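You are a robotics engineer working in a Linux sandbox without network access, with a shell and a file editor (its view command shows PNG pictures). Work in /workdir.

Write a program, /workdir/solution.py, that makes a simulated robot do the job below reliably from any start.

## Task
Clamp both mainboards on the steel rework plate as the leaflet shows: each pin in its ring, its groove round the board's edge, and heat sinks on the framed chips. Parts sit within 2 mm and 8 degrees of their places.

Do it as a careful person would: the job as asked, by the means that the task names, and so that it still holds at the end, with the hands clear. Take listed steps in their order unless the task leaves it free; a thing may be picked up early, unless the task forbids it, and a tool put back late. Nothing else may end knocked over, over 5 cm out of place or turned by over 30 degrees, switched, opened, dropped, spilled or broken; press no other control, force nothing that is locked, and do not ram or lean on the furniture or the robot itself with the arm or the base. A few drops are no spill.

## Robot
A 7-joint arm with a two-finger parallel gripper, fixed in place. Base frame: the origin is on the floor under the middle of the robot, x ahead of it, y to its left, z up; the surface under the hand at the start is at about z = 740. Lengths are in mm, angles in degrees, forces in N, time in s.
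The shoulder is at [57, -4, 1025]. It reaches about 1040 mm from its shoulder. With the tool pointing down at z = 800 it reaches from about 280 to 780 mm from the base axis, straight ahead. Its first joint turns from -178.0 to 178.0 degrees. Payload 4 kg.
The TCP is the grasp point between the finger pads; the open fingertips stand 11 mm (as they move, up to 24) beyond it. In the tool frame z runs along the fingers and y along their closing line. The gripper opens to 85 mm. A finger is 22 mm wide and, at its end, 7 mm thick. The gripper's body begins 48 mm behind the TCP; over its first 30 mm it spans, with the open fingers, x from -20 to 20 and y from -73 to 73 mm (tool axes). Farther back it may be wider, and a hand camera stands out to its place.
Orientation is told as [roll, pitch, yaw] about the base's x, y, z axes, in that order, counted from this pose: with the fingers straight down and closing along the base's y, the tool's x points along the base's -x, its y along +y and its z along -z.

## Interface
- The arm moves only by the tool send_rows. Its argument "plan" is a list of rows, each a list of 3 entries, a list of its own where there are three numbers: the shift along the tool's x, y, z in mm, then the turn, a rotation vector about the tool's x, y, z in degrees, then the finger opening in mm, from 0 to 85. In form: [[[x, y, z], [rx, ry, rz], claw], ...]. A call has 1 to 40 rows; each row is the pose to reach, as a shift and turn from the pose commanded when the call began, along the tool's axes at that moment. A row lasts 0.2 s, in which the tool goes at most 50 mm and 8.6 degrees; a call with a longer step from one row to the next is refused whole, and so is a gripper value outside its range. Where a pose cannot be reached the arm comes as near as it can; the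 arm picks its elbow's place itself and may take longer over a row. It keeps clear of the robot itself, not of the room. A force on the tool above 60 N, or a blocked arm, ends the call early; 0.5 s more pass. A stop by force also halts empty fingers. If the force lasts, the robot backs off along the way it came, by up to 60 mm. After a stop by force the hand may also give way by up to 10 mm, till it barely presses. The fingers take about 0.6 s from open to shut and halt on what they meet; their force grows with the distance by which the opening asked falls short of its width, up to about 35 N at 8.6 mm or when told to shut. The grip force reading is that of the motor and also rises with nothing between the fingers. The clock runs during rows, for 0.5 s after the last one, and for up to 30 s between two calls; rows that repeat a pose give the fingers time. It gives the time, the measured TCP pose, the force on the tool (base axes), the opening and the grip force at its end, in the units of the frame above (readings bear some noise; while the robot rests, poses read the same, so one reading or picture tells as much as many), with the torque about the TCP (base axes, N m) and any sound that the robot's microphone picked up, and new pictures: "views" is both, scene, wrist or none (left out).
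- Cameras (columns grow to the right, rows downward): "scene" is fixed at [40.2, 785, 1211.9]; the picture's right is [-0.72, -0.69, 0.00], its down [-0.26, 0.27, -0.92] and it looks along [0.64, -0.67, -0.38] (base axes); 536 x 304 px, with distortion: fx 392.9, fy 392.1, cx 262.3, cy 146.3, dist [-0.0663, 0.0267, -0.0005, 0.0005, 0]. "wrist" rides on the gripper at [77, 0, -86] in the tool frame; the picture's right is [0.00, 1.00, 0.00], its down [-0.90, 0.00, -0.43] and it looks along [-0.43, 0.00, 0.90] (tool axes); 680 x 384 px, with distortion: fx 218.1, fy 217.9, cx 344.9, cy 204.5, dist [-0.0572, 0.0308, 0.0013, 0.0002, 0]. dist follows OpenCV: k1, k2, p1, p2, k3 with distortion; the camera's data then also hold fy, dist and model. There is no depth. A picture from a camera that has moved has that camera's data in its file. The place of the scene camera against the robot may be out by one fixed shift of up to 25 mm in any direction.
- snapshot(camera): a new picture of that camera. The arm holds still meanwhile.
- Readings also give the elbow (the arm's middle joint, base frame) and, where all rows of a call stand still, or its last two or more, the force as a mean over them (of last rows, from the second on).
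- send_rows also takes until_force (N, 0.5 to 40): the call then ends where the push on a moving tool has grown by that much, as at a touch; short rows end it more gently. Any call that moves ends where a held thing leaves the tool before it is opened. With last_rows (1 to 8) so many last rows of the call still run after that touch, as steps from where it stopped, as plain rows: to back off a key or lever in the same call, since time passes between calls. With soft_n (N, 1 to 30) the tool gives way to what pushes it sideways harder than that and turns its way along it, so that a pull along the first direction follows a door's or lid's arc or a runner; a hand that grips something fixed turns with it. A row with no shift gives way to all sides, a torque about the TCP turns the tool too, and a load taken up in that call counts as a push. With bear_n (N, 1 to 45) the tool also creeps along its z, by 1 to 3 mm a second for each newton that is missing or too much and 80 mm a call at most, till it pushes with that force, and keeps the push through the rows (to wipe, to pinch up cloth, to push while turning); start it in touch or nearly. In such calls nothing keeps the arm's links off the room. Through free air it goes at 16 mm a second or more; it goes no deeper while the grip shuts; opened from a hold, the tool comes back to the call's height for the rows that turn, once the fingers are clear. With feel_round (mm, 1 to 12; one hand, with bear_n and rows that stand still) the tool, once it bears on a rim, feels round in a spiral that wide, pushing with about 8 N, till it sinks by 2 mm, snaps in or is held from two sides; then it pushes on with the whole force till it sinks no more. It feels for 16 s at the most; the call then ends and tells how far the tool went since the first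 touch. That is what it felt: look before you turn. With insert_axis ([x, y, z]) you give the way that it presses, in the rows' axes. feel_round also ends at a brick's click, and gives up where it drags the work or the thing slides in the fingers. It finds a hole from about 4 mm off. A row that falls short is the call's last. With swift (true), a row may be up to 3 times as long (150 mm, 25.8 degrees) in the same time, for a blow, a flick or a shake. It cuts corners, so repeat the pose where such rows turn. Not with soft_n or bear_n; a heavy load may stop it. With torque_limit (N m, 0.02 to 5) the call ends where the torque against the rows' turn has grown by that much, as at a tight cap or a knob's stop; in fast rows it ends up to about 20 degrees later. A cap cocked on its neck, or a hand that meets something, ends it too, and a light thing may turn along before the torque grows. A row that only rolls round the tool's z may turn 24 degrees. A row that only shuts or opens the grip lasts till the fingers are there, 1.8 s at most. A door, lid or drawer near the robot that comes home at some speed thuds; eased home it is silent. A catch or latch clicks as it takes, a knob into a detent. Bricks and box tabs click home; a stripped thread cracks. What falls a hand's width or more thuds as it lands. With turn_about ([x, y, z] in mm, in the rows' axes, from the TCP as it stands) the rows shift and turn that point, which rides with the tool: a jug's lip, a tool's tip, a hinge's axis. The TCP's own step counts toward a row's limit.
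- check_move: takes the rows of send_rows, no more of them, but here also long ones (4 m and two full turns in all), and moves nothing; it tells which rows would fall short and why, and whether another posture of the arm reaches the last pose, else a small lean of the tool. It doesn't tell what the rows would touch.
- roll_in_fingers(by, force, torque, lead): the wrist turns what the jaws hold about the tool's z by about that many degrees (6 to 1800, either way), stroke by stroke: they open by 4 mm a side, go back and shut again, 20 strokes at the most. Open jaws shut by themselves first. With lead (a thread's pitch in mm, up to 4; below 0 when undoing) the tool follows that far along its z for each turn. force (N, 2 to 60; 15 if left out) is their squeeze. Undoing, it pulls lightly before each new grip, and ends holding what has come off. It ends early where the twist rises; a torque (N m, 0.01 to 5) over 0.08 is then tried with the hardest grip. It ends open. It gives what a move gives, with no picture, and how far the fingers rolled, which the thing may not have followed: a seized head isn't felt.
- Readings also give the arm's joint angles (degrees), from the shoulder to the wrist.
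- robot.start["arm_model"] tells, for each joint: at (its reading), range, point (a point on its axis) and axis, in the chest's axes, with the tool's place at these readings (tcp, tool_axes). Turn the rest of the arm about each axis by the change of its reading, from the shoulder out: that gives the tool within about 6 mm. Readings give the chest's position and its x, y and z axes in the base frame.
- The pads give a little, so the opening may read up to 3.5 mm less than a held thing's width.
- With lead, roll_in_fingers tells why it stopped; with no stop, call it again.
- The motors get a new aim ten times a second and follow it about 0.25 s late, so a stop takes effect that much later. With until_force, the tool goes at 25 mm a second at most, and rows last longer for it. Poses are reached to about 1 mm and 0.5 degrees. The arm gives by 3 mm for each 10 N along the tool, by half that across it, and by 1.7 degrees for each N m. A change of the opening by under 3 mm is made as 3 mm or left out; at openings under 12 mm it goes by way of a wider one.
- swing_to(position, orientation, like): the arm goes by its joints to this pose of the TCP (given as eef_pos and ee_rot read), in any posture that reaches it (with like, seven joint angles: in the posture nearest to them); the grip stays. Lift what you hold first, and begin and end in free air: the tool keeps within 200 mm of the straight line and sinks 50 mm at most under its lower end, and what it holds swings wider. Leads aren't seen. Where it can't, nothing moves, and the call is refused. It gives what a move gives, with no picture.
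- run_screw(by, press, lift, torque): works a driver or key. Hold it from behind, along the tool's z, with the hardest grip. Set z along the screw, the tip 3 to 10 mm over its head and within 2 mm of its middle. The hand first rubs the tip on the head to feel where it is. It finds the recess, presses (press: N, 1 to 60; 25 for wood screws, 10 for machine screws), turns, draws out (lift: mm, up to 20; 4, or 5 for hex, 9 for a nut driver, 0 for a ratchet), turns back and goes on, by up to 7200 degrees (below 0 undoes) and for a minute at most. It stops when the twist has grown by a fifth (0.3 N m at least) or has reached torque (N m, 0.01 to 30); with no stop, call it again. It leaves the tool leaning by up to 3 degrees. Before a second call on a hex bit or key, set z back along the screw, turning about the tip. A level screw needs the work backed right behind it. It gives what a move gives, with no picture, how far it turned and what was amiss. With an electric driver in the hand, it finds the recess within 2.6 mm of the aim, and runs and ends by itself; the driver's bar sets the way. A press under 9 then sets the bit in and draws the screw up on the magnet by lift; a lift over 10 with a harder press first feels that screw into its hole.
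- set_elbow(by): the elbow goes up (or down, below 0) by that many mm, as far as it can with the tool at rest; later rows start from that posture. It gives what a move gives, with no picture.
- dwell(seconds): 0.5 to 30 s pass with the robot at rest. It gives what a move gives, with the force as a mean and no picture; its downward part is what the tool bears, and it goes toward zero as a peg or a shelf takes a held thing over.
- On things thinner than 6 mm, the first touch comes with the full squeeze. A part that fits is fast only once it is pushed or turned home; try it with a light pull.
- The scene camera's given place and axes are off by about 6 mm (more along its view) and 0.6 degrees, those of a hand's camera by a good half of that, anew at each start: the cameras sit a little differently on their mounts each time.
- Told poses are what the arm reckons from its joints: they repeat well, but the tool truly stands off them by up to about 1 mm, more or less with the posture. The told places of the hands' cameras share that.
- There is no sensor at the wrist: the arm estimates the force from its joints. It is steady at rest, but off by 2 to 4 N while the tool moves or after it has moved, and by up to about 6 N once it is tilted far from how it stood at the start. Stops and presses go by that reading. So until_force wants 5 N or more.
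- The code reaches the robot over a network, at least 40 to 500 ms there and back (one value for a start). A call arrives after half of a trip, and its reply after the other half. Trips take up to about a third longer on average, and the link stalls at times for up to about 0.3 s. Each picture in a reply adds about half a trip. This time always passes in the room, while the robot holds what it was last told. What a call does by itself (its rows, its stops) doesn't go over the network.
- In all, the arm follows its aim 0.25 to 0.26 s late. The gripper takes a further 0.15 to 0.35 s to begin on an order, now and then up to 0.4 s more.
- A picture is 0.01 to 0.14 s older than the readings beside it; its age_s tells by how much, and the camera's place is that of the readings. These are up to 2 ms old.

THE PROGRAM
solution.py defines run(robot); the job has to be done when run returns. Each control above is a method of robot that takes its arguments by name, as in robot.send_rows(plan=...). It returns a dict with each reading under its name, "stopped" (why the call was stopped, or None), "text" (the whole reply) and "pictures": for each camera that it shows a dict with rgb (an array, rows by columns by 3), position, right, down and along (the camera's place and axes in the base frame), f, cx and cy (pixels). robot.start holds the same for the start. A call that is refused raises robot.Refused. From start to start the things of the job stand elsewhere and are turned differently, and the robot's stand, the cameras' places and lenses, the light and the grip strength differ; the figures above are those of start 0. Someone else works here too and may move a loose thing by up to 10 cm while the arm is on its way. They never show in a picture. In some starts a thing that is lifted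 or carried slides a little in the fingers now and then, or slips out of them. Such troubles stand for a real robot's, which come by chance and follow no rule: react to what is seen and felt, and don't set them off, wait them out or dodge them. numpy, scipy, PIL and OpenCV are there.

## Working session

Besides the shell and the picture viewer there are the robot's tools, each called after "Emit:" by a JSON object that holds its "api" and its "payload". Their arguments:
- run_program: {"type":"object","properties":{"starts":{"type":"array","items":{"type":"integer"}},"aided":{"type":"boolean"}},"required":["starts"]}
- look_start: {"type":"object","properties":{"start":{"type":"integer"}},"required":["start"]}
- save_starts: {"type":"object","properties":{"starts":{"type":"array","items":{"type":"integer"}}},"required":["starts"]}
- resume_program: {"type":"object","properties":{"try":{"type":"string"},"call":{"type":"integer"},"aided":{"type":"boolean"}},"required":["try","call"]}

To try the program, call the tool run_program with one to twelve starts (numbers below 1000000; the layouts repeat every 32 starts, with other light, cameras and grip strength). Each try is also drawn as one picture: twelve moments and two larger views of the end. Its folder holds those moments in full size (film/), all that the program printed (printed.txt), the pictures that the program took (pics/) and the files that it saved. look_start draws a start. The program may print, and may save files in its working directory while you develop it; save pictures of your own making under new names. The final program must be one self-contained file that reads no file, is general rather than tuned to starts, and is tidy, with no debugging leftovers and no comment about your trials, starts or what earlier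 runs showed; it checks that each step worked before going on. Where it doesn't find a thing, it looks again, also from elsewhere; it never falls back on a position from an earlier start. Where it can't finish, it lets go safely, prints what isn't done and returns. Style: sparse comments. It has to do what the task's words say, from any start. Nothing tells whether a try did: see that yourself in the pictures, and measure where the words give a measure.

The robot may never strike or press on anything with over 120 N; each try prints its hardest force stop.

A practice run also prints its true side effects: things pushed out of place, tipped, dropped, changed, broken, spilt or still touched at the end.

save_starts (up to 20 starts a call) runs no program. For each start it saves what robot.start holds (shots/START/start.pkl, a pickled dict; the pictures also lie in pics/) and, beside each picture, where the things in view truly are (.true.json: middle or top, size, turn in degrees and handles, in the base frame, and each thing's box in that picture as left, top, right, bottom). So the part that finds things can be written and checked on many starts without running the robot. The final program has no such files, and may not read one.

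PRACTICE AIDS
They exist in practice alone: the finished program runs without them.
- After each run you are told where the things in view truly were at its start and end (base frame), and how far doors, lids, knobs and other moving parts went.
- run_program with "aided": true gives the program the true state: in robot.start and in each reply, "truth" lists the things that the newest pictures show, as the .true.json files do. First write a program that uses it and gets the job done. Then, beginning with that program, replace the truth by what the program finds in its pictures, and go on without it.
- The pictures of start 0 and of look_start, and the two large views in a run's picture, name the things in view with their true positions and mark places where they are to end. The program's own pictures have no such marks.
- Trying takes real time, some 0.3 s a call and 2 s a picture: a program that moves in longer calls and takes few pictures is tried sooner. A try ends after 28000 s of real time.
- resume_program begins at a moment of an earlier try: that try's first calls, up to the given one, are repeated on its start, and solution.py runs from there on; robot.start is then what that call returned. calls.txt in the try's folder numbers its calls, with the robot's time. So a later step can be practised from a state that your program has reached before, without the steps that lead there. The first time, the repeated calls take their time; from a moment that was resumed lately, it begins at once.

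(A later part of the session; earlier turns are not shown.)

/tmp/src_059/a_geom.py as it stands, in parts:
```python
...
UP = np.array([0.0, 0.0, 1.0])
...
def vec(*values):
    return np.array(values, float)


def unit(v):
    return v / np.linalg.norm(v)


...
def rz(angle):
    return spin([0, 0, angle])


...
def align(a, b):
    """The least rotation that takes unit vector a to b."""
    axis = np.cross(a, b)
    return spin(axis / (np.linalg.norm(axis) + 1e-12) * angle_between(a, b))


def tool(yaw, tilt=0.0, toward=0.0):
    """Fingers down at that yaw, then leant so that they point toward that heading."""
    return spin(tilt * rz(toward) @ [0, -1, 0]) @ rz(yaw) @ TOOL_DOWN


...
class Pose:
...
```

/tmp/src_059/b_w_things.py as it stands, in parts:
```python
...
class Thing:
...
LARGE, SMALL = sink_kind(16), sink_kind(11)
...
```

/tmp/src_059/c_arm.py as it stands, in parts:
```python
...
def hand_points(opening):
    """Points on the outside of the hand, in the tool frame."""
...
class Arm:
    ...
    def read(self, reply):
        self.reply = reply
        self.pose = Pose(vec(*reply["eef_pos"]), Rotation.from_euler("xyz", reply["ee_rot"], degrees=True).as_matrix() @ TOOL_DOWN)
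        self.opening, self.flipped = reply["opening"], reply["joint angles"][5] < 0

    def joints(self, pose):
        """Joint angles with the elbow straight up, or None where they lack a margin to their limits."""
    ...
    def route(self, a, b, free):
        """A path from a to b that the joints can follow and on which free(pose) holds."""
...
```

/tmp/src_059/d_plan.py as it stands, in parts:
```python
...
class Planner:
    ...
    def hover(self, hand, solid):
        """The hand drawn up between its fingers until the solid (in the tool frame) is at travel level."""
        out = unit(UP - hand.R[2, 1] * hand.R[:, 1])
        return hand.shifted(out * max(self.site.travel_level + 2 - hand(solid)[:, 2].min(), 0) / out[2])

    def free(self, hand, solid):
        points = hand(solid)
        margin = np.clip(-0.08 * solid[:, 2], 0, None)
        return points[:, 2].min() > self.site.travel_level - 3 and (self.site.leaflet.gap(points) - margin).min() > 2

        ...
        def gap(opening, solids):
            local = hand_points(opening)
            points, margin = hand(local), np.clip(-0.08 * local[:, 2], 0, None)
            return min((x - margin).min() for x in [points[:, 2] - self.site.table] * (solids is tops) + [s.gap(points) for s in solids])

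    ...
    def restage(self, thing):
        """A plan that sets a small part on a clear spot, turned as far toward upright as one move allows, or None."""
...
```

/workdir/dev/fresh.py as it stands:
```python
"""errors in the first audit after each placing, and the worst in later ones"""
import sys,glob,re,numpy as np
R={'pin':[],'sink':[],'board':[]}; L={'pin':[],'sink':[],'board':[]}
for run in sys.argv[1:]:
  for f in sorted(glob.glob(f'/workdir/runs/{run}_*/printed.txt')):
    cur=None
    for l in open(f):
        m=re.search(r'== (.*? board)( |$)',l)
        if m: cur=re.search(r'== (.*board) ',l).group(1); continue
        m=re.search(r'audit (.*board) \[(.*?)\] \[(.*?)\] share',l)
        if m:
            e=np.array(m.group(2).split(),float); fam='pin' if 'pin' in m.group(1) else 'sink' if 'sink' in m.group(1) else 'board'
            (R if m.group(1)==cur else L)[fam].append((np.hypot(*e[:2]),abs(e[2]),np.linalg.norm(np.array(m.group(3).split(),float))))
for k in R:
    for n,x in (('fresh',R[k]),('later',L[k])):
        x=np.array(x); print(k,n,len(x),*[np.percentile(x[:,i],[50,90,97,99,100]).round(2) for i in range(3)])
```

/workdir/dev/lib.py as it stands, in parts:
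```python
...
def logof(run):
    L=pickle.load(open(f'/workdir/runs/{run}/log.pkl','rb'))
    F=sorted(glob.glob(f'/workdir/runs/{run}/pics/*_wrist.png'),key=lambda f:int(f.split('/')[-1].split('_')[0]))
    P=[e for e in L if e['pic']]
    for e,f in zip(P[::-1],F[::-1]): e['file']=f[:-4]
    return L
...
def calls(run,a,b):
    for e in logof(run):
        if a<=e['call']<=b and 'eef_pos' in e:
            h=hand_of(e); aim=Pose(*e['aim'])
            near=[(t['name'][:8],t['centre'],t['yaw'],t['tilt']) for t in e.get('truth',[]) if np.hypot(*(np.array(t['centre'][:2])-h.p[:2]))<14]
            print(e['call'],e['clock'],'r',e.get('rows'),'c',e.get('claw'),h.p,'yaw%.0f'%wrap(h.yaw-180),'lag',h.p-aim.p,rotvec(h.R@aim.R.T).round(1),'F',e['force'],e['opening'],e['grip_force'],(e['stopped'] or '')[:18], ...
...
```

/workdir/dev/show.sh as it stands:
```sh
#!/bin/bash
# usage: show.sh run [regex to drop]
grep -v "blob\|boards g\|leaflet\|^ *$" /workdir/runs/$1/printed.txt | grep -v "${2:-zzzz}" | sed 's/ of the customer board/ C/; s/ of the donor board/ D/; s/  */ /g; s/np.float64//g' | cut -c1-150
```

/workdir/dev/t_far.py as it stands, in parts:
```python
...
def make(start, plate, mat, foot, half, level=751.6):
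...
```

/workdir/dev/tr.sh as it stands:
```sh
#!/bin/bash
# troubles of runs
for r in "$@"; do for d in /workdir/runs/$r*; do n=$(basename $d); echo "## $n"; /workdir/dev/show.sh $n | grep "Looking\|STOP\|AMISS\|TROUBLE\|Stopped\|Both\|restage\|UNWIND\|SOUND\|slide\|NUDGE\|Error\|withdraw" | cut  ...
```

Emit:
{"api": "run_program", "payload": {"starts": [184,185,186,187,188,189,190,191,192,197,173,174]}}

```text
start 184: the program ran to its end; ended at 749 s after 337 calls; force stops 0; side effects: none; picture: runs/064_start184/film.png
truly, at the start (base frame, mm): customer mainboard middle [646.0, 294.0, 756.0], turned -89.0 degrees; donor mainboard middle [644.0, 389.0, 756.0], turned -89.0 degrees; steel rework plate middle [558.0, 122.0, 753.0], turned -89.0 degrees; red clamp pin middle [656.0, 12.0, 754.0], turned 150.0 degrees; red clamp pin middle [718.0, 144.0, 754.0], turned -149.0 degrees; blue clamp pin middle [438.0, -97.0, 754.0], turned 157.0 degrees; blue clamp pin middle [593.0, -161.0, 754.0], turned 87.0 degrees; yellow clamp pin middle [613.0, -237.0, 748.0], turned 85.0 degrees; red clamp pin middle [429.0, 101.0, 754.0], turned -8.0 degrees; red clamp pin middle [692.0, -49.0, 754.0], turned 44.0 degrees; blue clamp pin middle [661.0, 112.0, 754.0], turned -95.0 degrees; blue clamp pin middle [443.0, -229.0, 748.0], turned -67.0 degrees; large heat sink middle [576.0, 279.0, 751.0], turned -78.0 degrees; small heat sink middle [452.0, 1.0, 751.0], turned -8.0 degrees; large heat sink middle [554.0, 446.0, 751.0], turned -89.0 degrees; small heat sink middle [456.0, 146.0, 751.0], turned -52.0 degrees
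truly, at the end (base frame, mm): customer mainboard middle [558.0, 179.0, 758.0], turned -89.0 degrees; donor mainboard middle [560.0, 67.0, 758.0], turned -89.0 degrees; steel rework plate middle [559.0, 123.0, 753.0], turned -89.0 degrees; red clamp pin middle [600.0, 61.0, 760.0], turned 150.0 degrees; red clamp pin middle [598.0, 185.0, 760.0], turned -89.0 degrees; blue clamp pin middle [560.0, 206.0, 760.0], turned -174.0 degrees; blue clamp pin middle [566.0, 39.0, 760.0], turned -121.0 degrees; yellow clamp pin middle [575.0, 151.0, 760.0], turned 116.0 degrees; red clamp pin middle [518.0, 174.0, 760.0], turned 6.0 degrees; red clamp pin middle [520.0, 71.0, 760.0], turned 90.0 degrees; blue clamp pin middle [543.0, 150.0, 760.0], turned -94.0 degrees; blue clamp pin middle [560.0, 94.0, 760.0], turned 23.0 degrees; large heat sink middle [573.0, 185.0, 763.0], turned -89.0 degrees; small heat sink middle [581.0, 59.0, 763.0], turned 93.0 degrees; large heat sink middle [544.0, 63.0, 763.0], turned -89.0 degrees; small heat sink middle [538.0, 171.0, 763.0], turned -91.0 degrees

start 185: the program ran to its end; ended at 643 s after 320 calls; force stops 0; side effects: none; picture: runs/064_start185/film.png
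truly, at the start (base frame, mm): customer mainboard middle [665.0, 235.0, 756.0], turned -90.0 degrees; donor mainboard middle [665.0, 330.0, 756.0], turned -90.0 degrees; steel rework plate middle [575.0, 65.0, 753.0], turned -90.0 degrees; red clamp pin middle [708.0, 129.0, 754.0], turned 122.0 degrees; red clamp pin middle [710.0, 76.0, 754.0], turned 58.0 degrees; blue clamp pin middle [471.0, -171.0, 754.0], turned 178.0 degrees; blue clamp pin middle [678.0, -164.0, 754.0], turned -128.0 degrees; yellow clamp pin middle [574.0, -245.0, 754.0], turned -90.0 degrees; red clamp pin middle [453.0, 83.0, 754.0], turned 42.0 degrees; red clamp pin middle [718.0, 30.0, 754.0], turned 16.0 degrees; blue clamp pin middle [581.0, -115.0, 754.0], turned -121.0 degrees; blue clamp pin middle [465.0, -92.0, 754.0], turned 127.0 degrees; large heat sink middle [676.0, 39.0, 751.0], turned -84.0 degrees; small heat sink middle [430.0, -19.0, 745.0], turned 124.0 degrees; large heat sink middle [545.0, 380.0, 751.0], turned -112.0 degrees; small heat sink middle [396.0, 96.0, 745.0], turned 138.0 degrees
truly, at the end (base frame, mm): customer mainboard middle [576.0, 122.0, 758.0], turned -90.0 degrees; donor mainboard middle [576.0, 10.0, 758.0], turned -90.0 degrees; steel rework plate middle [575.0, 66.0, 753.0], turned -90.0 degrees; red clamp pin middle [615.0, 127.0, 760.0], turned 114.0 degrees; red clamp pin middle [535.0, 14.0, 760.0], turned 45.0 degrees; blue clamp pin middle [575.0, 38.0, 760.0], turned -45.0 degrees; blue clamp pin middle [581.0, -18.0, 760.0], turned 7.0 degrees; yellow clamp pin middle [592.0, 94.0, 760.0], turned -56.0 degrees; red clamp pin middle [535.0, 117.0, 760.0], turned 72.0 degrees; red clamp pin middle [616.0, 3.0, 760.0], turned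 17.0 degrees; blue clamp pin middle [577.0, 149.0, 760.0], turned -107.0 degrees; blue clamp pin middle [559.0, 93.0, 760.0], turned 141.0 degrees; large heat sink middle [590.0, 127.0, 763.0], turned -90.0 degrees; small heat sink middle [597.0, 2.0, 763.0], turned -89.0 degrees; large heat sink middle [560.0, 6.0, 763.0], turned -89.0 degrees; small heat sink middle [556.0, 114.0, 763.0], turned 89.0 degrees

start 186: the program ran to its end; ended at 840 s after 388 calls; force stops 0; side effects: none; picture: runs/064_start186/film.png
truly, at the start (base frame, mm): customer mainboard middle [658.0, 197.0, 756.0], turned -89.0 degrees; donor mainboard middle [656.0, 292.0, 756.0], turned -89.0 degrees; steel rework plate middle [571.0, 25.0, 753.0], turned -89.0 degrees; red clamp pin middle [673.0, 135.0, 754.0], turned 117.0 degrees; red clamp pin middle [710.0, -97.0, 754.0], turned -24.0 degrees; blue clamp pin middle [455.0, 166.0, 754.0], turned 40.0 degrees; blue clamp pin middle [725.0, -218.0, 754.0], turned 139.0 degrees; yellow clamp pin middle [668.0, -242.0, 754.0], turned -115.0 degrees; red clamp pin middle [481.0, -125.0, 754.0], turned -164.0 degrees; red clamp pin middle [625.0, -135.0, 754.0], turned 97.0 degrees; blue clamp pin middle [727.0, 51.0, 754.0], turned 29.0 degrees; blue clamp pin middle [526.0, -165.0, 754.0], turned -73.0 degrees; large heat sink middle [748.0, 177.0, 748.0], turned 177.0 degrees; small heat sink middle [482.0, 310.0, 751.0], turned 109.0 degrees; large heat sink middle [730.0, 270.0, 751.0], turned -10.0 degrees; small heat sink middle [459.0, 349.0, 751.0], turned 73.0 degrees
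truly, at the end (base frame, mm): customer mainboard middle [571.0, 82.0, 758.0], turned -89.0 degrees; donor mainboard middle [573.0, -30.0, 758.0], turned -89.0 degrees; steel rework plate middle [571.0, 25.0, 753.0], turned -89.0 degrees; red clamp pin middle [610.0, 88.0, 760.0], turned 104.0 degrees; red clamp pin middle [533.0, -27.0, 760.0], turned -7.0 degrees; blue clamp pin middle [555.0, 53.0, 760.0], turned -49.0 degrees; blue clamp pin middle [573.0, -2.0, 760.0], turned -130.0 degrees; yellow clamp pin middle [587.0, 54.0, 760.0], turned -99.0 degrees; red clamp pin middle [530.0, 77.0, 760.0], turned -116.0 degrees; red clamp pin middle [613.0, -36.0, 760.0], turned 113.0 degrees; blue clamp pin middle [571.0, 110.0, 760.0], turned 30.0 degrees; blue clamp pin middle [579.0, -58.0, 760.0], turned 78.0 degrees; large heat sink middle [585.0, 88.0, 763.0], turned 90.0 degrees; small heat sink middle [551.0, 73.0, 763.0], turned 91.0 degrees; large heat sink middle [557.0, -34.0, 763.0], turned -89.0 degrees; small heat sink middle [594.0, -38.0, 763.0], turned 92.0 degrees

start 187: the program ran to its end; ended at 780 s after 383 calls; force stops 0; side effects: none; picture: runs/064_start187/film.png
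truly, at the start (base frame, mm): customer mainboard middle [665.0, 285.0, 756.0], turned -90.0 degrees; donor mainboard middle [665.0, 380.0, 756.0], turned -90.0 degrees; steel rework plate middle [575.0, 115.0, 753.0], turned -90.0 degrees; red clamp pin middle [715.0, 47.0, 754.0], turned 3.0 degrees; red clamp pin middle [687.0, 95.0, 754.0], turned -136.0 degrees; blue clamp pin middle [429.0, 86.0, 748.0], turned 28.0 degrees; blue clamp pin middle [717.0, -162.0, 754.0], turned 98.0 degrees; yellow clamp pin middle [658.0, -140.0, 754.0], turned -81.0 degrees; red clamp pin middle [482.0, 39.0, 754.0], turned -172.0 degrees; red clamp pin middle [643.0, -20.0, 754.0], turned 111.0 degrees; blue clamp pin middle [698.0, 169.0, 754.0], turned -179.0 degrees; blue clamp pin middle [532.0, -220.0, 754.0], turned 29.0 degrees; large heat sink middle [579.0, 303.0, 751.0], turned -52.0 degrees; small heat sink middle [479.0, 102.0, 751.0], turned 10.0 degrees; large heat sink middle [717.0, 461.0, 749.0], turned -84.0 degrees; small heat sink middle [407.0, 161.0, 745.0], turned 31.0 degrees
truly, at the end (base frame, mm): customer mainboard middle [576.0, 174.0, 758.0], turned -90.0 degrees; donor mainboard middle [576.0, 62.0, 758.0], turned -90.0 degrees; steel rework plate middle [576.0, 118.0, 753.0], turned -90.0 degrees; red clamp pin middle [536.0, 67.0, 760.0], turned 3.0 degrees; red clamp pin middle [617.0, 179.0, 760.0], turned -107.0 degrees; blue clamp pin middle [578.0, 202.0, 760.0], turned 26.0 degrees; blue clamp pin middle [582.0, 34.0, 760.0], turned -127.0 degrees; yellow clamp pin middle [593.0, 146.0, 760.0], turned -67.0 degrees; red clamp pin middle [537.0, 169.0, 760.0], turned -141.0 degrees; red clamp pin middle [616.0, 56.0, 760.0],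 turned 156.0 degrees; blue clamp pin middle [560.0, 145.0, 760.0], turned -179.0 degrees; blue clamp pin middle [576.0, 90.0, 760.0], turned 113.0 degrees; large heat sink middle [591.0, 180.0, 763.0], turned -90.0 degrees; small heat sink middle [556.0, 166.0, 763.0], turned -93.0 degrees; large heat sink middle [560.0, 58.0, 763.0], turned -90.0 degrees; small heat sink middle [596.0, 54.0, 763.0], turned 90.0 degrees

start 188: the program ran to its end; ended at 673 s after 345 calls; force stops 0; side effects: none; picture: runs/064_start188/film.png
truly, at the start (base frame, mm): customer mainboard middle [667.0, 273.0, 756.0], turned -90.0 degrees; donor mainboard middle [666.0, 368.0, 756.0], turned -90.0 degrees; steel rework plate middle [579.0, 102.0, 753.0], turned -90.0 degrees; red clamp pin middle [630.0, -82.0, 754.0], turned -126.0 degrees; red clamp pin middle [677.0, 105.0, 754.0], turned 178.0 degrees; blue clamp pin middle [468.0, -208.0, 754.0], turned 132.0 degrees; blue clamp pin middle [692.0, -205.0, 754.0], turned -69.0 degrees; yellow clamp pin middle [630.0, -141.0, 754.0], turned 17.0 degrees; red clamp pin middle [519.0, -89.0, 754.0], turned -44.0 degrees; red clamp pin middle [674.0, 34.0, 754.0], turned -26.0 degrees; blue clamp pin middle [702.0, -25.0, 754.0], turned 160.0 degrees; blue clamp pin middle [488.0, -136.0, 754.0], turned -107.0 degrees; large heat sink middle [696.0, 198.0, 751.0], turned -33.0 degrees; small heat sink middle [354.0, 132.0, 745.0], turned 169.0 degrees; large heat sink middle [636.0, 447.0, 750.0], turned -118.0 degrees; small heat sink middle [526.0, 397.0, 751.0], turned 22.0 degrees
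truly, at the end (base frame, mm): customer mainboard middle [578.0, 159.0, 758.0], turned -90.0 degrees; donor mainboard middle [579.0, 46.0, 758.0], turned -89.0 degrees; steel rework plate middle [578.0, 102.0, 753.0], turned -89.0 degrees; red clamp pin middle [620.0, 41.0, 760.0], turned -81.0 degrees; red clamp pin middle [618.0, 165.0, 760.0], turned -152.0 degrees; blue clamp pin middle [579.0, 74.0, 760.0], turned -138.0 degrees; blue clamp pin middle [585.0, 18.0, 760.0], turned 82.0 degrees; yellow clamp pin middle [594.0, 131.0, 760.0], turned 33.0 degrees; red clamp pin middle [539.0, 51.0, 760.0], turned -2.0 degrees; red clamp pin middle [538.0, 154.0, 760.0], turned 4.0 degrees; blue clamp pin middle [563.0, 130.0, 760.0], turned 176.0 degrees; blue clamp pin middle [579.0, 186.0, 760.0], turned -75.0 degrees; large heat sink middle [593.0, 165.0, 763.0], turned -90.0 degrees; small heat sink middle [558.0, 150.0, 763.0], turned 90.0 degrees; large heat sink middle [563.0, 42.0, 763.0], turned -90.0 degrees; small heat sink middle [600.0, 39.0, 763.0], turned 91.0 degrees

start 189: the program ran to its end; ended at 948 s after 457 calls; force stops 0; side effects: none; picture: runs/064_start189/film.png
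truly, at the start (base frame, mm): customer mainboard middle [665.0, 335.0, 756.0], turned -90.0 degrees; donor mainboard middle [665.0, 430.0, 756.0], turned -90.0 degrees; steel rework plate middle [575.0, 165.0, 753.0], turned -90.0 degrees; red clamp pin middle [572.0, 30.0, 754.0], turned 98.0 degrees; red clamp pin middle [736.0, 156.0, 754.0], turned -55.0 degrees; blue clamp pin middle [459.0, 12.0, 754.0], turned -23.0 degrees; blue clamp pin middle [640.0, -121.0, 754.0], turned -52.0 degrees; yellow clamp pin middle [604.0, -185.0, 748.0], turned -4.0 degrees; red clamp pin middle [496.0, 22.0, 754.0], turned -141.0 degrees; red clamp pin middle [698.0, 151.0, 754.0], turned 14.0 degrees; blue clamp pin middle [733.0, 35.0, 754.0], turned 121.0 degrees; blue clamp pin middle [426.0, -107.0, 747.0], turned 90.0 degrees; large heat sink middle [699.0, 109.0, 751.0], turned 24.0 degrees; small heat sink middle [428.0, 464.0, 745.0], turned -35.0 degrees; large heat sink middle [749.0, 415.0, 749.0], turned -136.0 degrees; small heat sink middle [461.0, 86.0, 751.0], turned -2.0 degrees
truly, at the end (base frame, mm): customer mainboard middle [576.0, 223.0, 758.0], turned -90.0 degrees; donor mainboard middle [575.0, 110.0, 758.0], turned -90.0 degrees; steel rework plate middle [576.0, 166.0, 753.0], turned -90.0 degrees; red clamp pin middle [536.0, 218.0, 760.0], turned 133.0 degrees; red clamp pin middle [615.0, 105.0, 760.0], turned -113.0 degrees; blue clamp pin middle [561.0, 195.0, 760.0], turned -6.0 degrees; blue clamp pin middle [581.0, 82.0, 760.0], turned 84.0 degrees; yellow clamp pin middle [592.0, 194.0, 760.0], turned 34.0 degrees; red clamp pin middle [536.0, 115.0, 760.0], turned -104.0 degrees; red clamp pin middle [616.0, 228.0, 760.0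], turned 44.0 degrees; blue clamp pin middle [578.0, 250.0, 760.0], turned 118.0 degrees; blue clamp pin middle [576.0, 137.0, 760.0], turned 113.0 degrees; large heat sink middle [590.0, 228.0, 763.0], turned -90.0 degrees; small heat sink middle [596.0, 102.0, 763.0], turned -89.0 degrees; large heat sink middle [559.0, 106.0, 763.0], turned 88.0 degrees; small heat sink middle [556.0, 215.0, 763.0], turned -90.0 degrees

start 190: the program ran to its end; ended at 805 s after 352 calls; force stops 0; side effects: none; picture: runs/064_start190/film.png
truly, at the start (base frame, mm): customer mainboard middle [765.0, 185.0, 756.0], turned -90.0 degrees; donor mainboard middle [765.0, 280.0, 756.0], turned -90.0 degrees; steel rework plate middle [675.0, 15.0, 753.0], turned -90.0 degrees; red clamp pin middle [768.0, -85.0, 754.0], turned 171.0 degrees; red clamp pin middle [789.0, -192.0, 754.0], turned 109.0 degrees; blue clamp pin middle [525.0, 76.0, 748.0], turned 64.0 degrees; blue clamp pin middle [740.0, -240.0, 754.0], turned -94.0 degrees; yellow clamp pin middle [794.0, -319.0, 754.0], turned 74.0 degrees; red clamp pin middle [548.0, -227.0, 754.0], turned -11.0 degrees; red clamp pin middle [709.0, -189.0, 754.0], turned 11.0 degrees; blue clamp pin middle [665.0, -164.0, 754.0], turned 131.0 degrees; blue clamp pin middle [567.0, 43.0, 754.0], turned 47.0 degrees; large heat sink middle [699.0, 162.0, 751.0], turned 174.0 degrees; small heat sink middle [542.0, -142.0, 751.0], turned 68.0 degrees; large heat sink middle [694.0, 302.0, 751.0], turned -42.0 degrees; small heat sink middle [620.0, 190.0, 751.0], turned -97.0 degrees
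truly, at the end (base frame, mm): customer mainboard middle [676.0, 72.0, 758.0], turned -90.0 degrees; donor mainboard middle [676.0, -41.0, 758.0], turned -90.0 degrees; steel rework plate middle [675.0, 15.0, 753.0], turned -90.0 degrees; red clamp pin middle [716.0, 78.0, 760.0], turned -144.0 degrees; red clamp pin middle [715.0, -47.0, 760.0], turned 106.0 degrees; blue clamp pin middle [677.0, 99.0, 760.0], turned 48.0 degrees; blue clamp pin middle [676.0, -12.0, 760.0], turned -93.0 degrees; yellow clamp pin middle [691.0, 43.0, 760.0], turned -159.0 degrees; red clamp pin middle [635.0, -36.0, 760.0], turned 19.0 degrees; red clamp pin middle [636.0, 68.0, 760.0], turned 70.0 degrees; blue clamp pin middle [681.0, -69.0, 760.0], turned -94.0 degrees; blue clamp pin middle [659.0, 43.0, 760.0], turned 22.0 degrees; large heat sink middle [690.0, 78.0, 763.0], turned 90.0 degrees; small heat sink middle [697.0, -48.0, 763.0], turned 91.0 degrees; large heat sink middle [660.0, -44.0, 763.0], turned -90.0 degrees; small heat sink middle [656.0, 64.0, 763.0], turned -92.0 degrees

start 191: the program ran to its end; ended at 1025 s after 484 calls; force stops 0; side effects: none; picture: runs/064_start191/film.png
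truly, at the start (base frame, mm): customer mainboard middle [714.0, 252.0, 756.0], turned -90.0 degrees; donor mainboard middle [714.0, 347.0, 756.0], turned -90.0 degrees; steel rework plate middle [624.0, 82.0, 753.0], turned -90.0 degrees; red clamp pin middle [766.0, -138.0, 754.0], turned 121.0 degrees; red clamp pin middle [734.0, 78.0, 754.0], turned -125.0 degrees; blue clamp pin middle [471.0, 88.0, 747.0], turned 89.0 degrees; blue clamp pin middle [608.0, -223.0, 754.0], turned 90.0 degrees; yellow clamp pin middle [762.0, -235.0, 754.0], turned -106.0 degrees; red clamp pin middle [492.0, 131.0, 754.0], turned -69.0 degrees; red clamp pin middle [702.0, -51.0, 754.0], turned -164.0 degrees; blue clamp pin middle [721.0, 170.0, 754.0], turned 162.0 degrees; blue clamp pin middle [493.0, -201.0, 754.0], turned -14.0 degrees; large heat sink middle [761.0, 197.0, 751.0], turned -1.0 degrees; small heat sink middle [588.0, 244.0, 751.0], turned -86.0 degrees; large heat sink middle [708.0, 419.0, 751.0], turned -176.0 degrees; small heat sink middle [530.0, 138.0, 751.0], turned 134.0 degrees
truly, at the end (base frame, mm): customer mainboard middle [624.0, 139.0, 758.0], turned -90.0 degrees; donor mainboard middle [624.0, 26.0, 758.0], turned -90.0 degrees; steel rework plate middle [624.0, 82.0, 753.0], turned -90.0 degrees; red clamp pin middle [584.0, 31.0, 760.0], turned 166.0 degrees; red clamp pin middle [664.0, 144.0, 760.0], turned -126.0 degrees; blue clamp pin middle [625.0, 166.0, 760.0], turned 90.0 degrees; blue clamp pin middle [630.0, -2.0, 760.0], turned -114.0 degrees; yellow clamp pin middle [640.0, 111.0, 760.0], turned -151.0 degrees; red clamp pin middle [584.0, 135.0, 760.0], turned -69.0 degrees; red clamp pin middle [665.0, 20.0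, 760.0], turned -150.0 degrees; blue clamp pin middle [608.0, 111.0, 760.0], turned 147.0 degrees; blue clamp pin middle [625.0, 53.0, 760.0], turned 76.0 degrees; large heat sink middle [638.0, 145.0, 763.0], turned -90.0 degrees; small heat sink middle [604.0, 131.0, 763.0], turned 89.0 degrees; large heat sink middle [608.0, 22.0, 763.0], turned 89.0 degrees; small heat sink middle [645.0, 18.0, 763.0], turned 91.0 degrees

start 192: the program ran to its end; ended at 730 s after 350 calls; force stops 0; side effects: none; picture: runs/064_start192/film.png
truly, at the start (base frame, mm): customer mainboard middle [665.0, 385.0, 756.0], turned -90.0 degrees; donor mainboard middle [665.0, 480.0, 756.0], turned -90.0 degrees; steel rework plate middle [589.0, 157.0, 753.0], turned -2.0 degrees; red clamp pin middle [608.0, 14.0, 754.0], turned 77.0 degrees; red clamp pin middle [714.0, 284.0, 754.0], turned -162.0 degrees; blue clamp pin middle [388.0, 111.0, 748.0], turned 80.0 degrees; blue clamp pin middle [550.0, -100.0, 754.0], turned 57.0 degrees; yellow clamp pin middle [669.0, -106.0, 754.0], turned 39.0 degrees; red clamp pin middle [448.0, 216.0, 754.0], turned 66.0 degrees; red clamp pin middle [739.0, 186.0, 754.0], turned -166.0 degrees; blue clamp pin middle [687.0, 26.0, 754.0], turned -12.0 degrees; blue clamp pin middle [449.0, -46.0, 754.0], turned 128.0 degrees; large heat sink middle [574.0, 348.0, 751.0], turned 165.0 degrees; small heat sink middle [385.0, 252.0, 745.0], turned 176.0 degrees; large heat sink middle [672.0, 536.0, 751.0], turned 78.0 degrees; small heat sink middle [460.0, 288.0, 751.0], turned 142.0 degrees
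truly, at the end (base frame, mm): customer mainboard middle [534.0, 160.0, 758.0], turned -2.0 degrees; donor mainboard middle [646.0, 155.0, 758.0], turned -2.0 degrees; steel rework plate middle [590.0, 157.0, 753.0], turned -2.0 degrees; red clamp pin middle [537.0, 119.0, 760.0], turned 88.0 degrees; red clamp pin middle [639.0, 116.0, 760.0], turned -135.0 degrees; blue clamp pin middle [506.0, 162.0, 760.0], turned 78.0 degrees; blue clamp pin middle [675.0, 160.0, 760.0], turned 55.0 degrees; yellow clamp pin middle [563.0, 174.0, 760.0], turned 37.0 degrees; red clamp pin middle [529.0, 200.0, 760.0], turned 45.0 degrees; red clamp pin middle [654.0, 195.0, 760.0], turned -168.0 degrees; blue clamp pin middle [562.0, 143.0, 760.0], turned -15.0 degrees; blue clamp pin middle [618.0, 157.0, 760.0], turned 140.0 degrees; large heat sink middle [528.0, 175.0, 763.0], turned 178.0 degrees; small heat sink middle [655.0, 176.0, 763.0], turned 178.0 degrees; large heat sink middle [649.0, 139.0, 763.0], turned 177.0 degrees; small heat sink middle [541.0, 139.0, 763.0], turned -5.0 degrees

start 197: the program ran to its end; ended at 760 s after 392 calls; force stops 0; side effects: none; picture: runs/064_start197/film.png
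truly, at the start (base frame, mm): customer mainboard middle [765.0, 185.0, 756.0], turned -90.0 degrees; donor mainboard middle [765.0, 280.0, 756.0], turned -90.0 degrees; steel rework plate middle [675.0, 15.0, 753.0], turned -90.0 degrees; red clamp pin middle [645.0, -185.0, 754.0], turned 38.0 degrees; red clamp pin middle [797.0, -65.0, 754.0], turned -107.0 degrees; blue clamp pin middle [599.0, 193.0, 754.0], turned -170.0 degrees; blue clamp pin middle [696.0, -289.0, 754.0], turned -65.0 degrees; yellow clamp pin middle [711.0, -239.0, 754.0], turned -178.0 degrees; red clamp pin middle [543.0, -204.0, 754.0], turned 116.0 degrees; red clamp pin middle [763.0, -149.0, 754.0], turned 176.0 degrees; blue clamp pin middle [778.0, -97.0, 754.0], turned 40.0 degrees; blue clamp pin middle [576.0, -230.0, 754.0], turned -13.0 degrees; large heat sink middle [698.0, 173.0, 751.0], turned 178.0 degrees; small heat sink middle [528.0, 75.0, 745.0], turned -82.0 degrees; large heat sink middle [661.0, 348.0, 751.0], turned 15.0 degrees; small heat sink middle [584.0, 85.0, 751.0], turned 1.0 degrees
truly, at the end (base frame, mm): customer mainboard middle [674.0, 63.0, 758.0], turned -88.0 degrees; donor mainboard middle [677.0, -48.0, 758.0], turned -88.0 degrees; steel rework plate middle [675.0, 7.0, 753.0], turned -88.0 degrees; red clamp pin middle [717.0, -53.0, 760.0], turned 55.0 degrees; red clamp pin middle [713.0, 71.0, 760.0], turned -89.0 degrees; blue clamp pin middle [658.0, 35.0, 760.0], turned 102.0 degrees; blue clamp pin middle [677.0, -21.0, 760.0], turned 26.0 degrees; yellow clamp pin middle [690.0, 37.0, 760.0], turned -161.0 degrees; red clamp pin middle [637.0, -45.0, 760.0], turned 149.0 degrees; red clamp pin middle [634.0, 58.0, 760.0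], turned -136.0 degrees; blue clamp pin middle [674.0, 91.0, 760.0], turned 11.0 degrees; blue clamp pin middle [685.0, -76.0, 760.0], turned 139.0 degrees; large heat sink middle [688.0, 70.0, 763.0], turned 92.0 degrees; small heat sink middle [698.0, -56.0, 763.0], turned -87.0 degrees; large heat sink middle [661.0, -53.0, 763.0], turned 90.0 degrees; small heat sink middle [654.0, 55.0, 763.0], turned -89.0 degrees

start 173: the program ran to its end; ended at 831 s after 359 calls; force stops 0; side effects: none; picture: runs/064_start173/film.png
truly, at the start (base frame, mm): customer mainboard middle [715.0, 185.0, 756.0], turned -90.0 degrees; donor mainboard middle [715.0, 280.0, 756.0], turned -90.0 degrees; steel rework plate middle [625.0, 15.0, 753.0], turned -90.0 degrees; red clamp pin middle [755.0, 107.0, 754.0], turned -110.0 degrees; red clamp pin middle [746.0, -101.0, 754.0], turned -169.0 degrees; blue clamp pin middle [588.0, -298.0, 754.0], turned 118.0 degrees; blue clamp pin middle [643.0, -340.0, 748.0], turned -74.0 degrees; yellow clamp pin middle [737.0, -219.0, 754.0], turned 57.0 degrees; red clamp pin middle [431.0, -126.0, 748.0], turned -63.0 degrees; red clamp pin middle [680.0, -170.0, 754.0], turned -72.0 degrees; blue clamp pin middle [787.0, -129.0, 754.0], turned -114.0 degrees; blue clamp pin middle [518.0, -280.0, 754.0], turned 17.0 degrees; large heat sink middle [763.0, -18.0, 751.0], turned -115.0 degrees; small heat sink middle [442.0, 19.0, 745.0], turned 56.0 degrees; large heat sink middle [610.0, 250.0, 751.0], turned -90.0 degrees; small heat sink middle [523.0, 289.0, 751.0], turned 65.0 degrees
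truly, at the end (base frame, mm): customer mainboard middle [625.0, 71.0, 758.0], turned -90.0 degrees; donor mainboard middle [625.0, -41.0, 758.0], turned -90.0 degrees; steel rework plate middle [625.0, 15.0, 753.0], turned -90.0 degrees; red clamp pin middle [665.0, 77.0, 760.0], turned -110.0 degrees; red clamp pin middle [585.0, 67.0, 760.0], turned -124.0 degrees; blue clamp pin middle [631.0, -69.0, 760.0], turned -93.0 degrees; blue clamp pin middle [624.0, -13.0, 760.0], turned 17.0 degrees; yellow clamp pin middle [641.0, 43.0, 760.0], turned 73.0 degrees; red clamp pin middle [585.0, -36.0, 760.0], turned -48.0 degrees; red clamp pin middle [666.0, -47.0, 760.0], turned -57.0 degrees; blue clamp pin middle [609.0, 43.0, 760.0], turned -158.0 degrees; blue clamp pin middle [627.0, 99.0, 760.0], turned 6.0 degrees; large heat sink middle [640.0, 77.0, 763.0], turned 90.0 degrees; small heat sink middle [605.0, 63.0, 763.0], turned -91.0 degrees; large heat sink middle [610.0, -45.0, 763.0], turned -90.0 degrees; small heat sink middle [647.0, -49.0, 763.0], turned 90.0 degrees

start 174: the program ran to its end; ended at 842 s after 371 calls; force stops 0; side effects: none; picture: runs/064_start174/film.png
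truly, at the start (base frame, mm): customer mainboard middle [715.0, 185.0, 756.0], turned -90.0 degrees; donor mainboard middle [715.0, 280.0, 756.0], turned -90.0 degrees; steel rework plate middle [656.0, 3.0, 753.0], turned -177.0 degrees; red clamp pin middle [607.0, 141.0, 754.0], turned 54.0 degrees; red clamp pin middle [606.0, 107.0, 754.0], turned 126.0 degrees; blue clamp pin middle [451.0, 20.0, 748.0], turned -176.0 degrees; blue clamp pin middle [602.0, -289.0, 754.0], turned -163.0 degrees; yellow clamp pin middle [642.0, -285.0, 754.0], turned -169.0 degrees; red clamp pin middle [545.0, -137.0, 754.0], turned 65.0 degrees; red clamp pin middle [752.0, -126.0, 754.0], turned 137.0 degrees; blue clamp pin middle [726.0, 112.0, 754.0], turned -76.0 degrees; blue clamp pin middle [477.0, -197.0, 748.0], turned 136.0 degrees; large heat sink middle [698.0, 234.0, 751.0], turned -117.0 degrees; small heat sink middle [509.0, -8.0, 751.0], turned -76.0 degrees; large heat sink middle [677.0, 336.0, 751.0], turned 121.0 degrees; small heat sink middle [494.0, 320.0, 751.0], turned 0.0 degrees
truly, at the end (base frame, mm): customer mainboard middle [712.0, 7.0, 758.0], turned -177.0 degrees; donor mainboard middle [600.0, 0.0, 758.0], turned -176.0 degrees; steel rework plate middle [656.0, 3.0, 753.0], turned -177.0 degrees; red clamp pin middle [602.0, 40.0, 760.0], turned 56.0 degrees; red clamp pin middle [705.0, 47.0, 760.0], turned 130.0 degrees; blue clamp pin middle [739.0, 6.0, 760.0], turned -173.0 degrees; blue clamp pin middle [628.0, 1.0, 760.0], turned -56.0 degrees; yellow clamp pin middle [685.0, -11.0, 760.0], turned -61.0 degrees; red clamp pin middle [596.0, -40.0, 760.0], turned 84.0 degrees; red clamp pin middle [720.0, -33.0, 760.0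], turned -69.0 degrees; blue clamp pin middle [683.0, 21.0, 760.0], turned -43.0 degrees; blue clamp pin middle [572.0, -8.0, 760.0], turned -24.0 degrees; large heat sink middle [719.0, -8.0, 763.0], turned -178.0 degrees; small heat sink middle [703.0, 26.0, 763.0], turned 2.0 degrees; large heat sink middle [595.0, 16.0, 763.0], turned -177.0 degrees; small heat sink middle [593.0, -21.0, 763.0], turned 5.0 degrees
```

```bash
cd /workdir; N=16 W=70 dev/tr.sh 064 | grep -v restage; python3 dev/fresh.py 064; grep -c restage runs/064*/printed.txt | cut -d: -f2 | tr '\n' ' '
```

```text
## 064_start173
[45 148] STOP stopped in row 10: the held thing left the tool; the com
Looking again: a part slipped out of the fingers.
Looking again: no blue pin is where one was seen.
Both boards are clamped and all heat sinks are in place.
## 064_start174
[183 446] AMISS blue pin D
[333 758] AMISS large heat sink D
Both boards are clamped and all heat sinks are in place.
## 064_start184
Both boards are clamped and all heat sinks are in place.
## 064_start185
Both boards are clamped and all heat sinks are in place.
## 064_start186
Both boards are clamped and all heat sinks are in place.
## 064_start187
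[105 247] AMISS blue pin C
Both boards are clamped and all heat sinks are in place.
## 064_start188
Both boards are clamped and all heat sinks are in place.
## 064_start189
[118 260] AMISS blue pin C
Looking again: the arm has no clear way.
Looking again: the arm has no clear way.
Looking again: the arm has no clear way.
Looking again: the arm has no clear way.
Looking again: the arm has no clear way.
Looking again: the arm has no clear way.
## 064_start190
Looking again: a part slipped out of the fingers.
Both boards are clamped and all heat sinks are in place.
## 064_start191
[81 205] AMISS yellow pin C
[355 739] STOP stopped in row 4: the held thing left the tool; the com
Looking again: a part slipped out of the fingers.
Both boards are clamped and all heat sinks are in place.
## 064_start192
Both boards are clamped and all heat sinks are in place.
## 064_start197
[122 268] AMISS blue pin C
[187 378] AMISS red pin C
[343 660] STOP stopped in row 6: the held thing left the tool; the com
Looking again: a part slipped out of the fingers.
Both boards are clamped and all heat sinks are in place.
pin fresh 174 [0.68 1.2  1.71 3.08 4.62] [0.09 0.18 0.25 0.4  0.53] [0. 0. 0. 0. 0.]
pin later 488 [0.7  1.11 1.24 1.32 1.56] [0.1  0.27 0.47 0.72 0.97] [0. 0. 0. 0. 0.]
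sink fresh 62 [0.7  1.15 1.54 1.97 2.23] [0.14 0.32 0.59 1.45 1.47] [0.91 1.68 3.11 6.78 6.94]
sink later 60 [0.38 0.65 0.84 0.94 1.04] [0.13 0.26 0.34 0.41 0.47] [0.65 1.63 2.14 2.89 3.08]
board fresh 24 [0.36 0.55 0.64 0.72 0.76] [0.05 0.08 0.09 0.11 0.12] [0.29 0.45 0.46 0.46 0.46]
board later 194 [0.35 0.58 0.72 0.81 0.96] [0.07 0.16 0.22 0.3  0.37] [0.33 0.56 0.74 0.93 1.09]
0 0 0 0 3 1 1 11 1 6 1 0 
```

```bash
cd /workdir; N=60 W=130 dev/tr.sh 064_start189 064_start191; dev/show.sh 064_start189 | tail -22 | cut -c1-150
```

```text
## 064_start189
[118 260] AMISS blue pin C
[205 406] restage [20.35 -0. 0. ] slants 0 0 end tilt 90 [ 476.5 -106. 753.18]
[221 435] restage [17.88 0. 15.01] slants 40 45 end tilt 5 [ 476.5 -106. 754.3]
[341 658] restage [14.24 0. 20.33] slants 25 30 end tilt 5 [506.5 344. 751.85]
Looking again: the arm has no clear way.
[348 680] restage [14.24 0. 20.33] slants 25 30 end tilt 5 [506.5 344. 751.85]
Looking again: the arm has no clear way.
[355 702] restage [14.24 -0. 20.33] slants 25 30 end tilt 5 [506.5 344. 751.85]
Looking again: the arm has no clear way.
[362 722] restage [-15.1 0. 21.56] slants 26 35 end tilt 0 [506.5 344. 751.18]
Looking again: the arm has no clear way.
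[369 742] restage [-11.19 0. 19.67] slants 35 45 end tilt 0 [506.5 344. 751.18]
Looking again: the arm has no clear way.
[376 763] restage [16.92 0. 20.16] slants 30 40 end tilt 0 [506.5 344. 751.18]
Looking again: the arm has no clear way.
[383 783] restage [14.24 0. 20.33] slants 25 30 end tilt 5 [506.5 344. 751.85]
Looking again: the arm has no clear way.
[390 804] restage [14.24 -0. 20.33] slants 26 30 end tilt 5 [506.5 344. 751.85]
Looking again: the arm has no clear way.
[397 824] restage [18.61 -0. 18.61] slants 35 40 end tilt 5 [506.5 344. 751.85]
Both boards are clamped and all heat sinks are in place.
## 064_start191
[81 205] AMISS yellow pin C
[127 291] restage [20.35 -0. 0. ] slants 0 0 end tilt 90 [524.5 -86.5 753.37]
[143 323] restage [17.88 0. 15.01] slants 40 45 end tilt 5 [524.5 -86.5 754.49]
[309 647] restage [-1.9 0. 21.74] slants 5 5 end tilt 0 [539.5 303.5 751.37]
[355 739] STOP stopped in row 4: the held thing left the tool; the commanded pose is now the measured one
Looking again: a part slipped out of the fingers.
[366 770] restage [23.31 -2.04 0. ] slants 5 5 end tilt 90 [524.5 -86.5 751.37]
[404 851] restage [-6.04 0. 22.53] slants 15 15 end tilt 0 [539.5 303.5 751.37]
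[444 942] restage [21.63 0. 15.14] slants 35 45 end tilt 10 [524.5 -86.5 752.24]
Both boards are clamped and all heat sinks are in place.
[452 939] audit small heat sink D [-0.57 -0.94 -0.23] [ 0.32 -0.18 1.03] share 0.85
[453 940] plate moved [-0.29 0.13 0.05] [0.01 0.17 0.01] share [0.9]
[454 942] plate moved [ 0.94 -0.12 -1.3 ] [-0.09 0.11 -0.04] share [0.95]
[454 942] audit customer board [-0.59 -0.07 -0.17] [-1. -0.43 0.07] share 0.89
[454 942] audit yellow pin C [ 0.55 -0.03 0.28] [0. 0. 0.] share 0.62
[454 942] audit blue pin C [-0.04 0.82 -0.11] [-0. -0. 0.] share 1.00
[454 942] audit blue pin C [ 1.11 0.2 -0.35] [0. 0. 0.] share 1.00
[454 942] audit red pin C [ 1.11 0.06 -0.19] [0. 0. 0.] share 1.00
[454 942] audit red pin C [ 0.91 -0.31 -0.2 ] [0. 0. 0.] share 1.00
[454 942] audit large heat sink C [ 0.21 -0.54 -0.32] [-0.26 0.26 -0.22] share 0.88
[454 942] audit small heat sink C [-0.14 0.18 -0.24] [-0.42 0.11 -0.29] share 0.94
[455 944] plate moved [-0.95 -0.75 -0.19] [-0.03 0.21 -0.07] share [0.88]
[456 946] plate moved [ 0.23 0.74 -0.1 ] [0.02 0.06 0.06] share [0.95]
[456 946] audit donor board [ 0.01 -0.19 0.06] [-0.35 -0.11 -0.23] share 0.75
[456 946] audit blue pin D [ 1.29 -0.43 -0.23] [-0. 0. -0.] share 1.00
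[456 946] audit blue pin D [-0.27 -0.22 -0. ] [-0. -0. 0.] share 1.00
[456 946] audit red pin D [ 0.49 0.3 -0.04] [0. 0. 0.] share 1.00
[456 946] audit red pin D [ 0.58 0.27 -0.14] [0. 0. 0.] share 1.00
[456 946] audit large heat sink D [ 0.12 0.1 -0.14] [-0.12 -0.26 -1.09] share 1.00
[456 946] audit small heat sink D [-0.33 -0.38 -0.26] [-0.22 0.38 0.82] share 0.89
Both boards are clamped and all heat sinks are in place.
[457 948] END
```

```bash
cd /workdir; dev/span.sh 064_start189 334 352 | grep -v "audit\|plate moved" | cut -c1-150; grep leaflet runs/064_start189/printed.txt | tail -1; python3 - <<'E'
exec(open('/workdir/dev/lib.py').read())
calls('064_start189',338,349); calls('064_start189',396,402)
E
sed -n 1,30p src/c_arm.py; cat dev/t_far.py | head -30
```

```text
[334 643] held share 0.65
[334 643] gauge in hand [-0.11 -0.01 0.05] error [-1.18 1.72 1.7 ] [ -9.87 -10.17 0.27]
[334 643] short [ 0.42 -0.11 0. ]
[338 652] == large heat sink D copper 16.0 [749.28 415.56 747.68] False
[341 658] upright yellow [747.81 414.22 747.88] dz 0.20 share 0.17 coloured 0.93
[341 658] recognise copper 16.0 [749.46 415.83 748.59] up [ 0.3 -0. 0.95] miss 0.17/0.68 margin 3.71 views 3
[341 658] == large heat sink D copper 16.0 [749.46 415.83 748.59] True
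[341 658] restage [14.24 0. 20.33] slants 25 30 end tilt 5 [506.5 344. 751.85]
Looking again: the arm has no clear way.
[345 670] == large heat sink D copper 16.0 [749.8 415.96 747.68] False
[348 680] upright yellow [743.54 415.7 746.74] dz -0.94 share 0.18 coloured 0.72
[348 680] recognise copper 16.0 [749.63 415.64 748.49] up [ 0.31 -0.01 0.95] miss 0.20/0.70 margin 3.58 views 3
[348 680] == large heat sink D copper 16.0 [749.63 415.64 748.49] True
[348 680] restage [14.24 0. 20.33] slants 25 30 end tilt 5 [506.5 344. 751.85]
Looking again: the arm has no clear way.
[352 691] == large heat sink D copper 16.0 [750.38 415.29 747.68] False
[15 60] leaflet [172.51  -2.25  -3.  ] 0.25 217 mat [590.   167.25 742.68] 0.0 [148.5  338.25   3.  ]
338 651.6 r 5 c 85.0 [540.3 277.1 807.7] yaw180 lag [-0.09  0.95  0.02] [-0.1 -0.1 -0.2] F [0.0, 0.1, 0.0] 84.7 0.1  []
339 653.6 r 6 c 85.0 [676.9 331.5 790.9] yaw180 lag [ 0.05 -0.29  0.32] [-0.1  0.  -0.1] F [0.1, 0.1, 0.9] 84.7 0.1  []
340 655.9 r 8 c 85.0 [638.5 421.6 791.5] yaw-134 lag [-0.2   0.2   0.92] [-0.1 -0.1 -0.1] F [0.4, -0.3, 0.8] 84.7 0.0  []
341 658.5 r 10 c 85.0 [689.2 322.8 790.7] yaw-74 lag [0.27 0.09 0.12] [ 0.1 -0.1 -0.1] F [0.6, 0.1, 0.7] 84.7 0.1  []
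342 662.8 r 16 c 85.0 [417.6 367.  959.8] yaw-180 lag [-0.46 -0.71  0.12] [ 0.1  0.2 -0. ] F [1.8, 0.1, 0.7] 84.7 0.1  []
343 664.9 r 7 c 85.0 [628.1 367.5 959.8] yaw-180 lag [ 0.04 -0.21  0.12] [0.1 0.  0.1] F [0.0, 0.4, 1.3] 84.7 0.0  []
344 667.6 r 10 c 85.0 [627.9   7.9 960.1] yaw-180 lag [-0.16  0.19  0.42] [ 0.2 -0.1  0.1] F [0.9, -0.3, 1.4] 84.7 0.1  []
345 669.6 r 7 c 85.0 [418.1   7.4 958.9] yaw-180 lag [ 0.04 -0.31 -0.78] [0.1 0.  0.1] F [1.4, 0.3, 1.0] 84.7 0.2  []
346 674.4 r 13 c 85.0 [703.2 315.4 791.1] yaw-164 lag [-0.13 -0.04  0.52] [-0.1  0.2 -0.1] F [0.8, 0.0, 2.0] 84.7 0.1  []
347 677.0 r 6 c 85.0 [639.3 421.4 791.7] yaw-134 lag [ 0.09 -0.39  1.12] [-0.2 -0.1  0.2] F [0.2, 0.0, 0.8] 84.7 0.0  []
348 680.3 r 10 c 85.0 [689.8 322.9 789.7] yaw-74 lag [ 0.34 -0.2  -0.88] [ 0.1 -0.1  0. ] F [0.6, -1.0, 2.5] 84.7 0.0  []
349 684.6 r 16 c 85.0 [443.6 287.5 959.1] yaw-180 lag [-0.59  0.1  -0.58] [ 0.2 -0.2  0.1] F [1.9, -0.1, 1.3] 84.7 0.0  []
396 821.8 r 6 c 85.0 [640.7 422.  790.9] yaw-134 lag [0.14 0.23 0.32] [ 0.1 -0.1  0.1] F [-0.4, 0.0, 1.1] 84.7 0.0  []
397 824.4 r 10 c 85.0 [690.4 322.7 790.7] yaw-74 lag [-0.31 -0.33  0.12] [ 0.1  0.1 -0.1] F [1.1, -0.2, 1.1] 84.7 0.0  []
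398 830.7 r 25 c 28.0 [727.2 370.7 805.2] yaw127 lag [-0.14 -0.12 -0.9 ] [-0.2  0.1 -0.1] F [1.9, -0.5, 1.5] 28.5 0.2  
399 834.2 r 15 c 28.0 [747.4 397.  807.2] yaw34 lag [ 0.18  0.24 -0.37] [-0.   0.   0.1] F [0.0, -2.1, 1.4] 28.5 0.1  []
400 837.0 r 11 c 28.0 [742.5 402.7 770. ] yaw34 lag [ 0.64 -0.06 -0.21] [-0.   0.   0.2] F [1.8, -1.6, 1.6] 28.5 0.1  
401 838.4 r 2 c 20.0 [742.5 402.7 770.1] yaw34 lag [ 0.64 -0.06 -0.11] [-0.   0.   0.2] F [1.8, -1.6, 1.6] 20.5 0.0  
402 839.3 r 2 c 17.0 [742.5 402.7 770.1] yaw34 lag [ 0.48 -0.05 -0.09] [-0.   0.   0.1] F [1.8, -1.6, 1.6] 17.1 0.0  


@cache
def hand_points(opening):
    """Points on the outside of the hand, in the tool frame."""
    tip, half = tip_length(opening), opening / 2
    finger = np.vstack([
        lattice(np.linspace(-9, 9, 5), [half, half + 3.5, half + 7], [tip]),
        lattice([-11, 11], [half, half + 7], tip - vec(2, 8, 14, 20, 28, 37)),
        lattice([-7, 0, 7], [half + 12], tip - vec(5, 10, 20, 30)),
        lattice([-14, 0, 14], [half + 8, half + 24], [tip - 38]),
        lattice([-20, 0, 20], [10, 30, 50 + half / 2], [-35, -48, -78])])
    round_ = np.radians(np.arange(0, 360, 30))
    wrist = np.vstack([np.c_[46 * np.cos(round_), 46 * np.sin(round_), np.full(12, z)] for z in (-80, -130, -200, -310)])
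    camera = np.vstack([lattice([x], np.linspace(-26, 26, 5), [z]) for x, z in ((58, -92), (79, -82), (100, -73), (110, -100))])
    return np.vstack([finger, finger * [1, -1, 1], wrist, camera])


class Arm:
    """Moves the tool along checked paths and keeps the commanded pose."""

    def __init__(self, robot):
        self.robot = robot
        model = robot.start["arm_model"]
        joints = np.array(model["point"]) + robot.start["chest position"]
        tcp = np.array(model["tcp"]) + robot.start["chest position"]
        self.shoulder = vec(*joints[0, :2], joints[1, 2])
        self.upper, self.fore, self.hand = np.linalg.norm(np.diff([joints[1], joints[3], joints[5], tcp], axis=0), axis=1)
        self.read(robot.start)
        self.aim, self.claw = self.pose, 85.0
exec(open('dev/lib.py').read())
class R: pass
def make(start, plate, mat, foot, half, level=751.6):
    r=R(); r.start=pickle.load(open(f'shots/{start}/start.pkl','rb'))
    arm=Arm(r); site=Site(); site.level=level
    site.plate=Pose(vec(*plate[:2],level),rz(plate[2]))
    site.mat=Box(Pose(vec(*mat[:2],level-9),rz(mat[2])),vec(mat[3],mat[4],3))
    f=site.mat.pose.nudged([*foot[:2],0,0,0,0]).at_height(site.table); f=Pose(f.p,rz(foot[2]))
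    site.leaflet=Box(f.turned(spin([0,30,0])).nudged([150,0,100,0,0,0]),vec(150,half,215))
    return arm,site,Planner(arm,site)
```

```bash
cd /workdir; cat > /tmp/w.py <<'E'
exec(open('dev/t_far.py').read())
L=logof('064_start189'); e=[x for x in L if x['call']==341][0]
arm,site,pl=make(0,(576,166,-90),(590,167.25,0,148.5,338.25),(172.5,-2.25,0.25),217,e['level'])
arm.aim=Pose(*e['aim'])
up=unit(vec(0.3,0,0.95)); 
for yaw in (-136,):
    th=Thing(LARGE,Pose(vec(749.46,415.83,748.59),align(UP,up)@rz(yaw)),True); site.loose=[th]
    plan=pl.restage(th); print(plan.grip.tool.p,plan.start_spare)
    g=pl.hover(plan.start@plan.grip.tool,hand_points(plan.grip.width)); print(g.p,g.yaw,arm.joints(g),arm.joints(arm.aim))
    for o in (85,28):
        solid=hand_points(o); print(o,'free',pl.free(g,solid),pl.free(arm.aim,solid),'route',bool(arm.route(arm.aim,g,lambda x:pl.free(x,solid))), 'any',bool(arm.route(arm.aim,g,lambda x:True)), g(solid)[:,2].min()-site.travel_level, site.leaflet.gap(g(solid)).min())
E
python3 /tmp/w.py
```

```text
[15.1   0.   21.56] 3
[750.78 399.72 808.16] 37.76111035908988 [ 23.19  70.6    0.    33.43 -20.9   59.83  25.1 ] [27.16 71.16  0.   29.95  0.   78.89 78.92]
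85 free False True route True any True 6.93658803713663 -0.34799809397534887
28 free True False route True any True 1.3037638543371486 15.795350371127837
```

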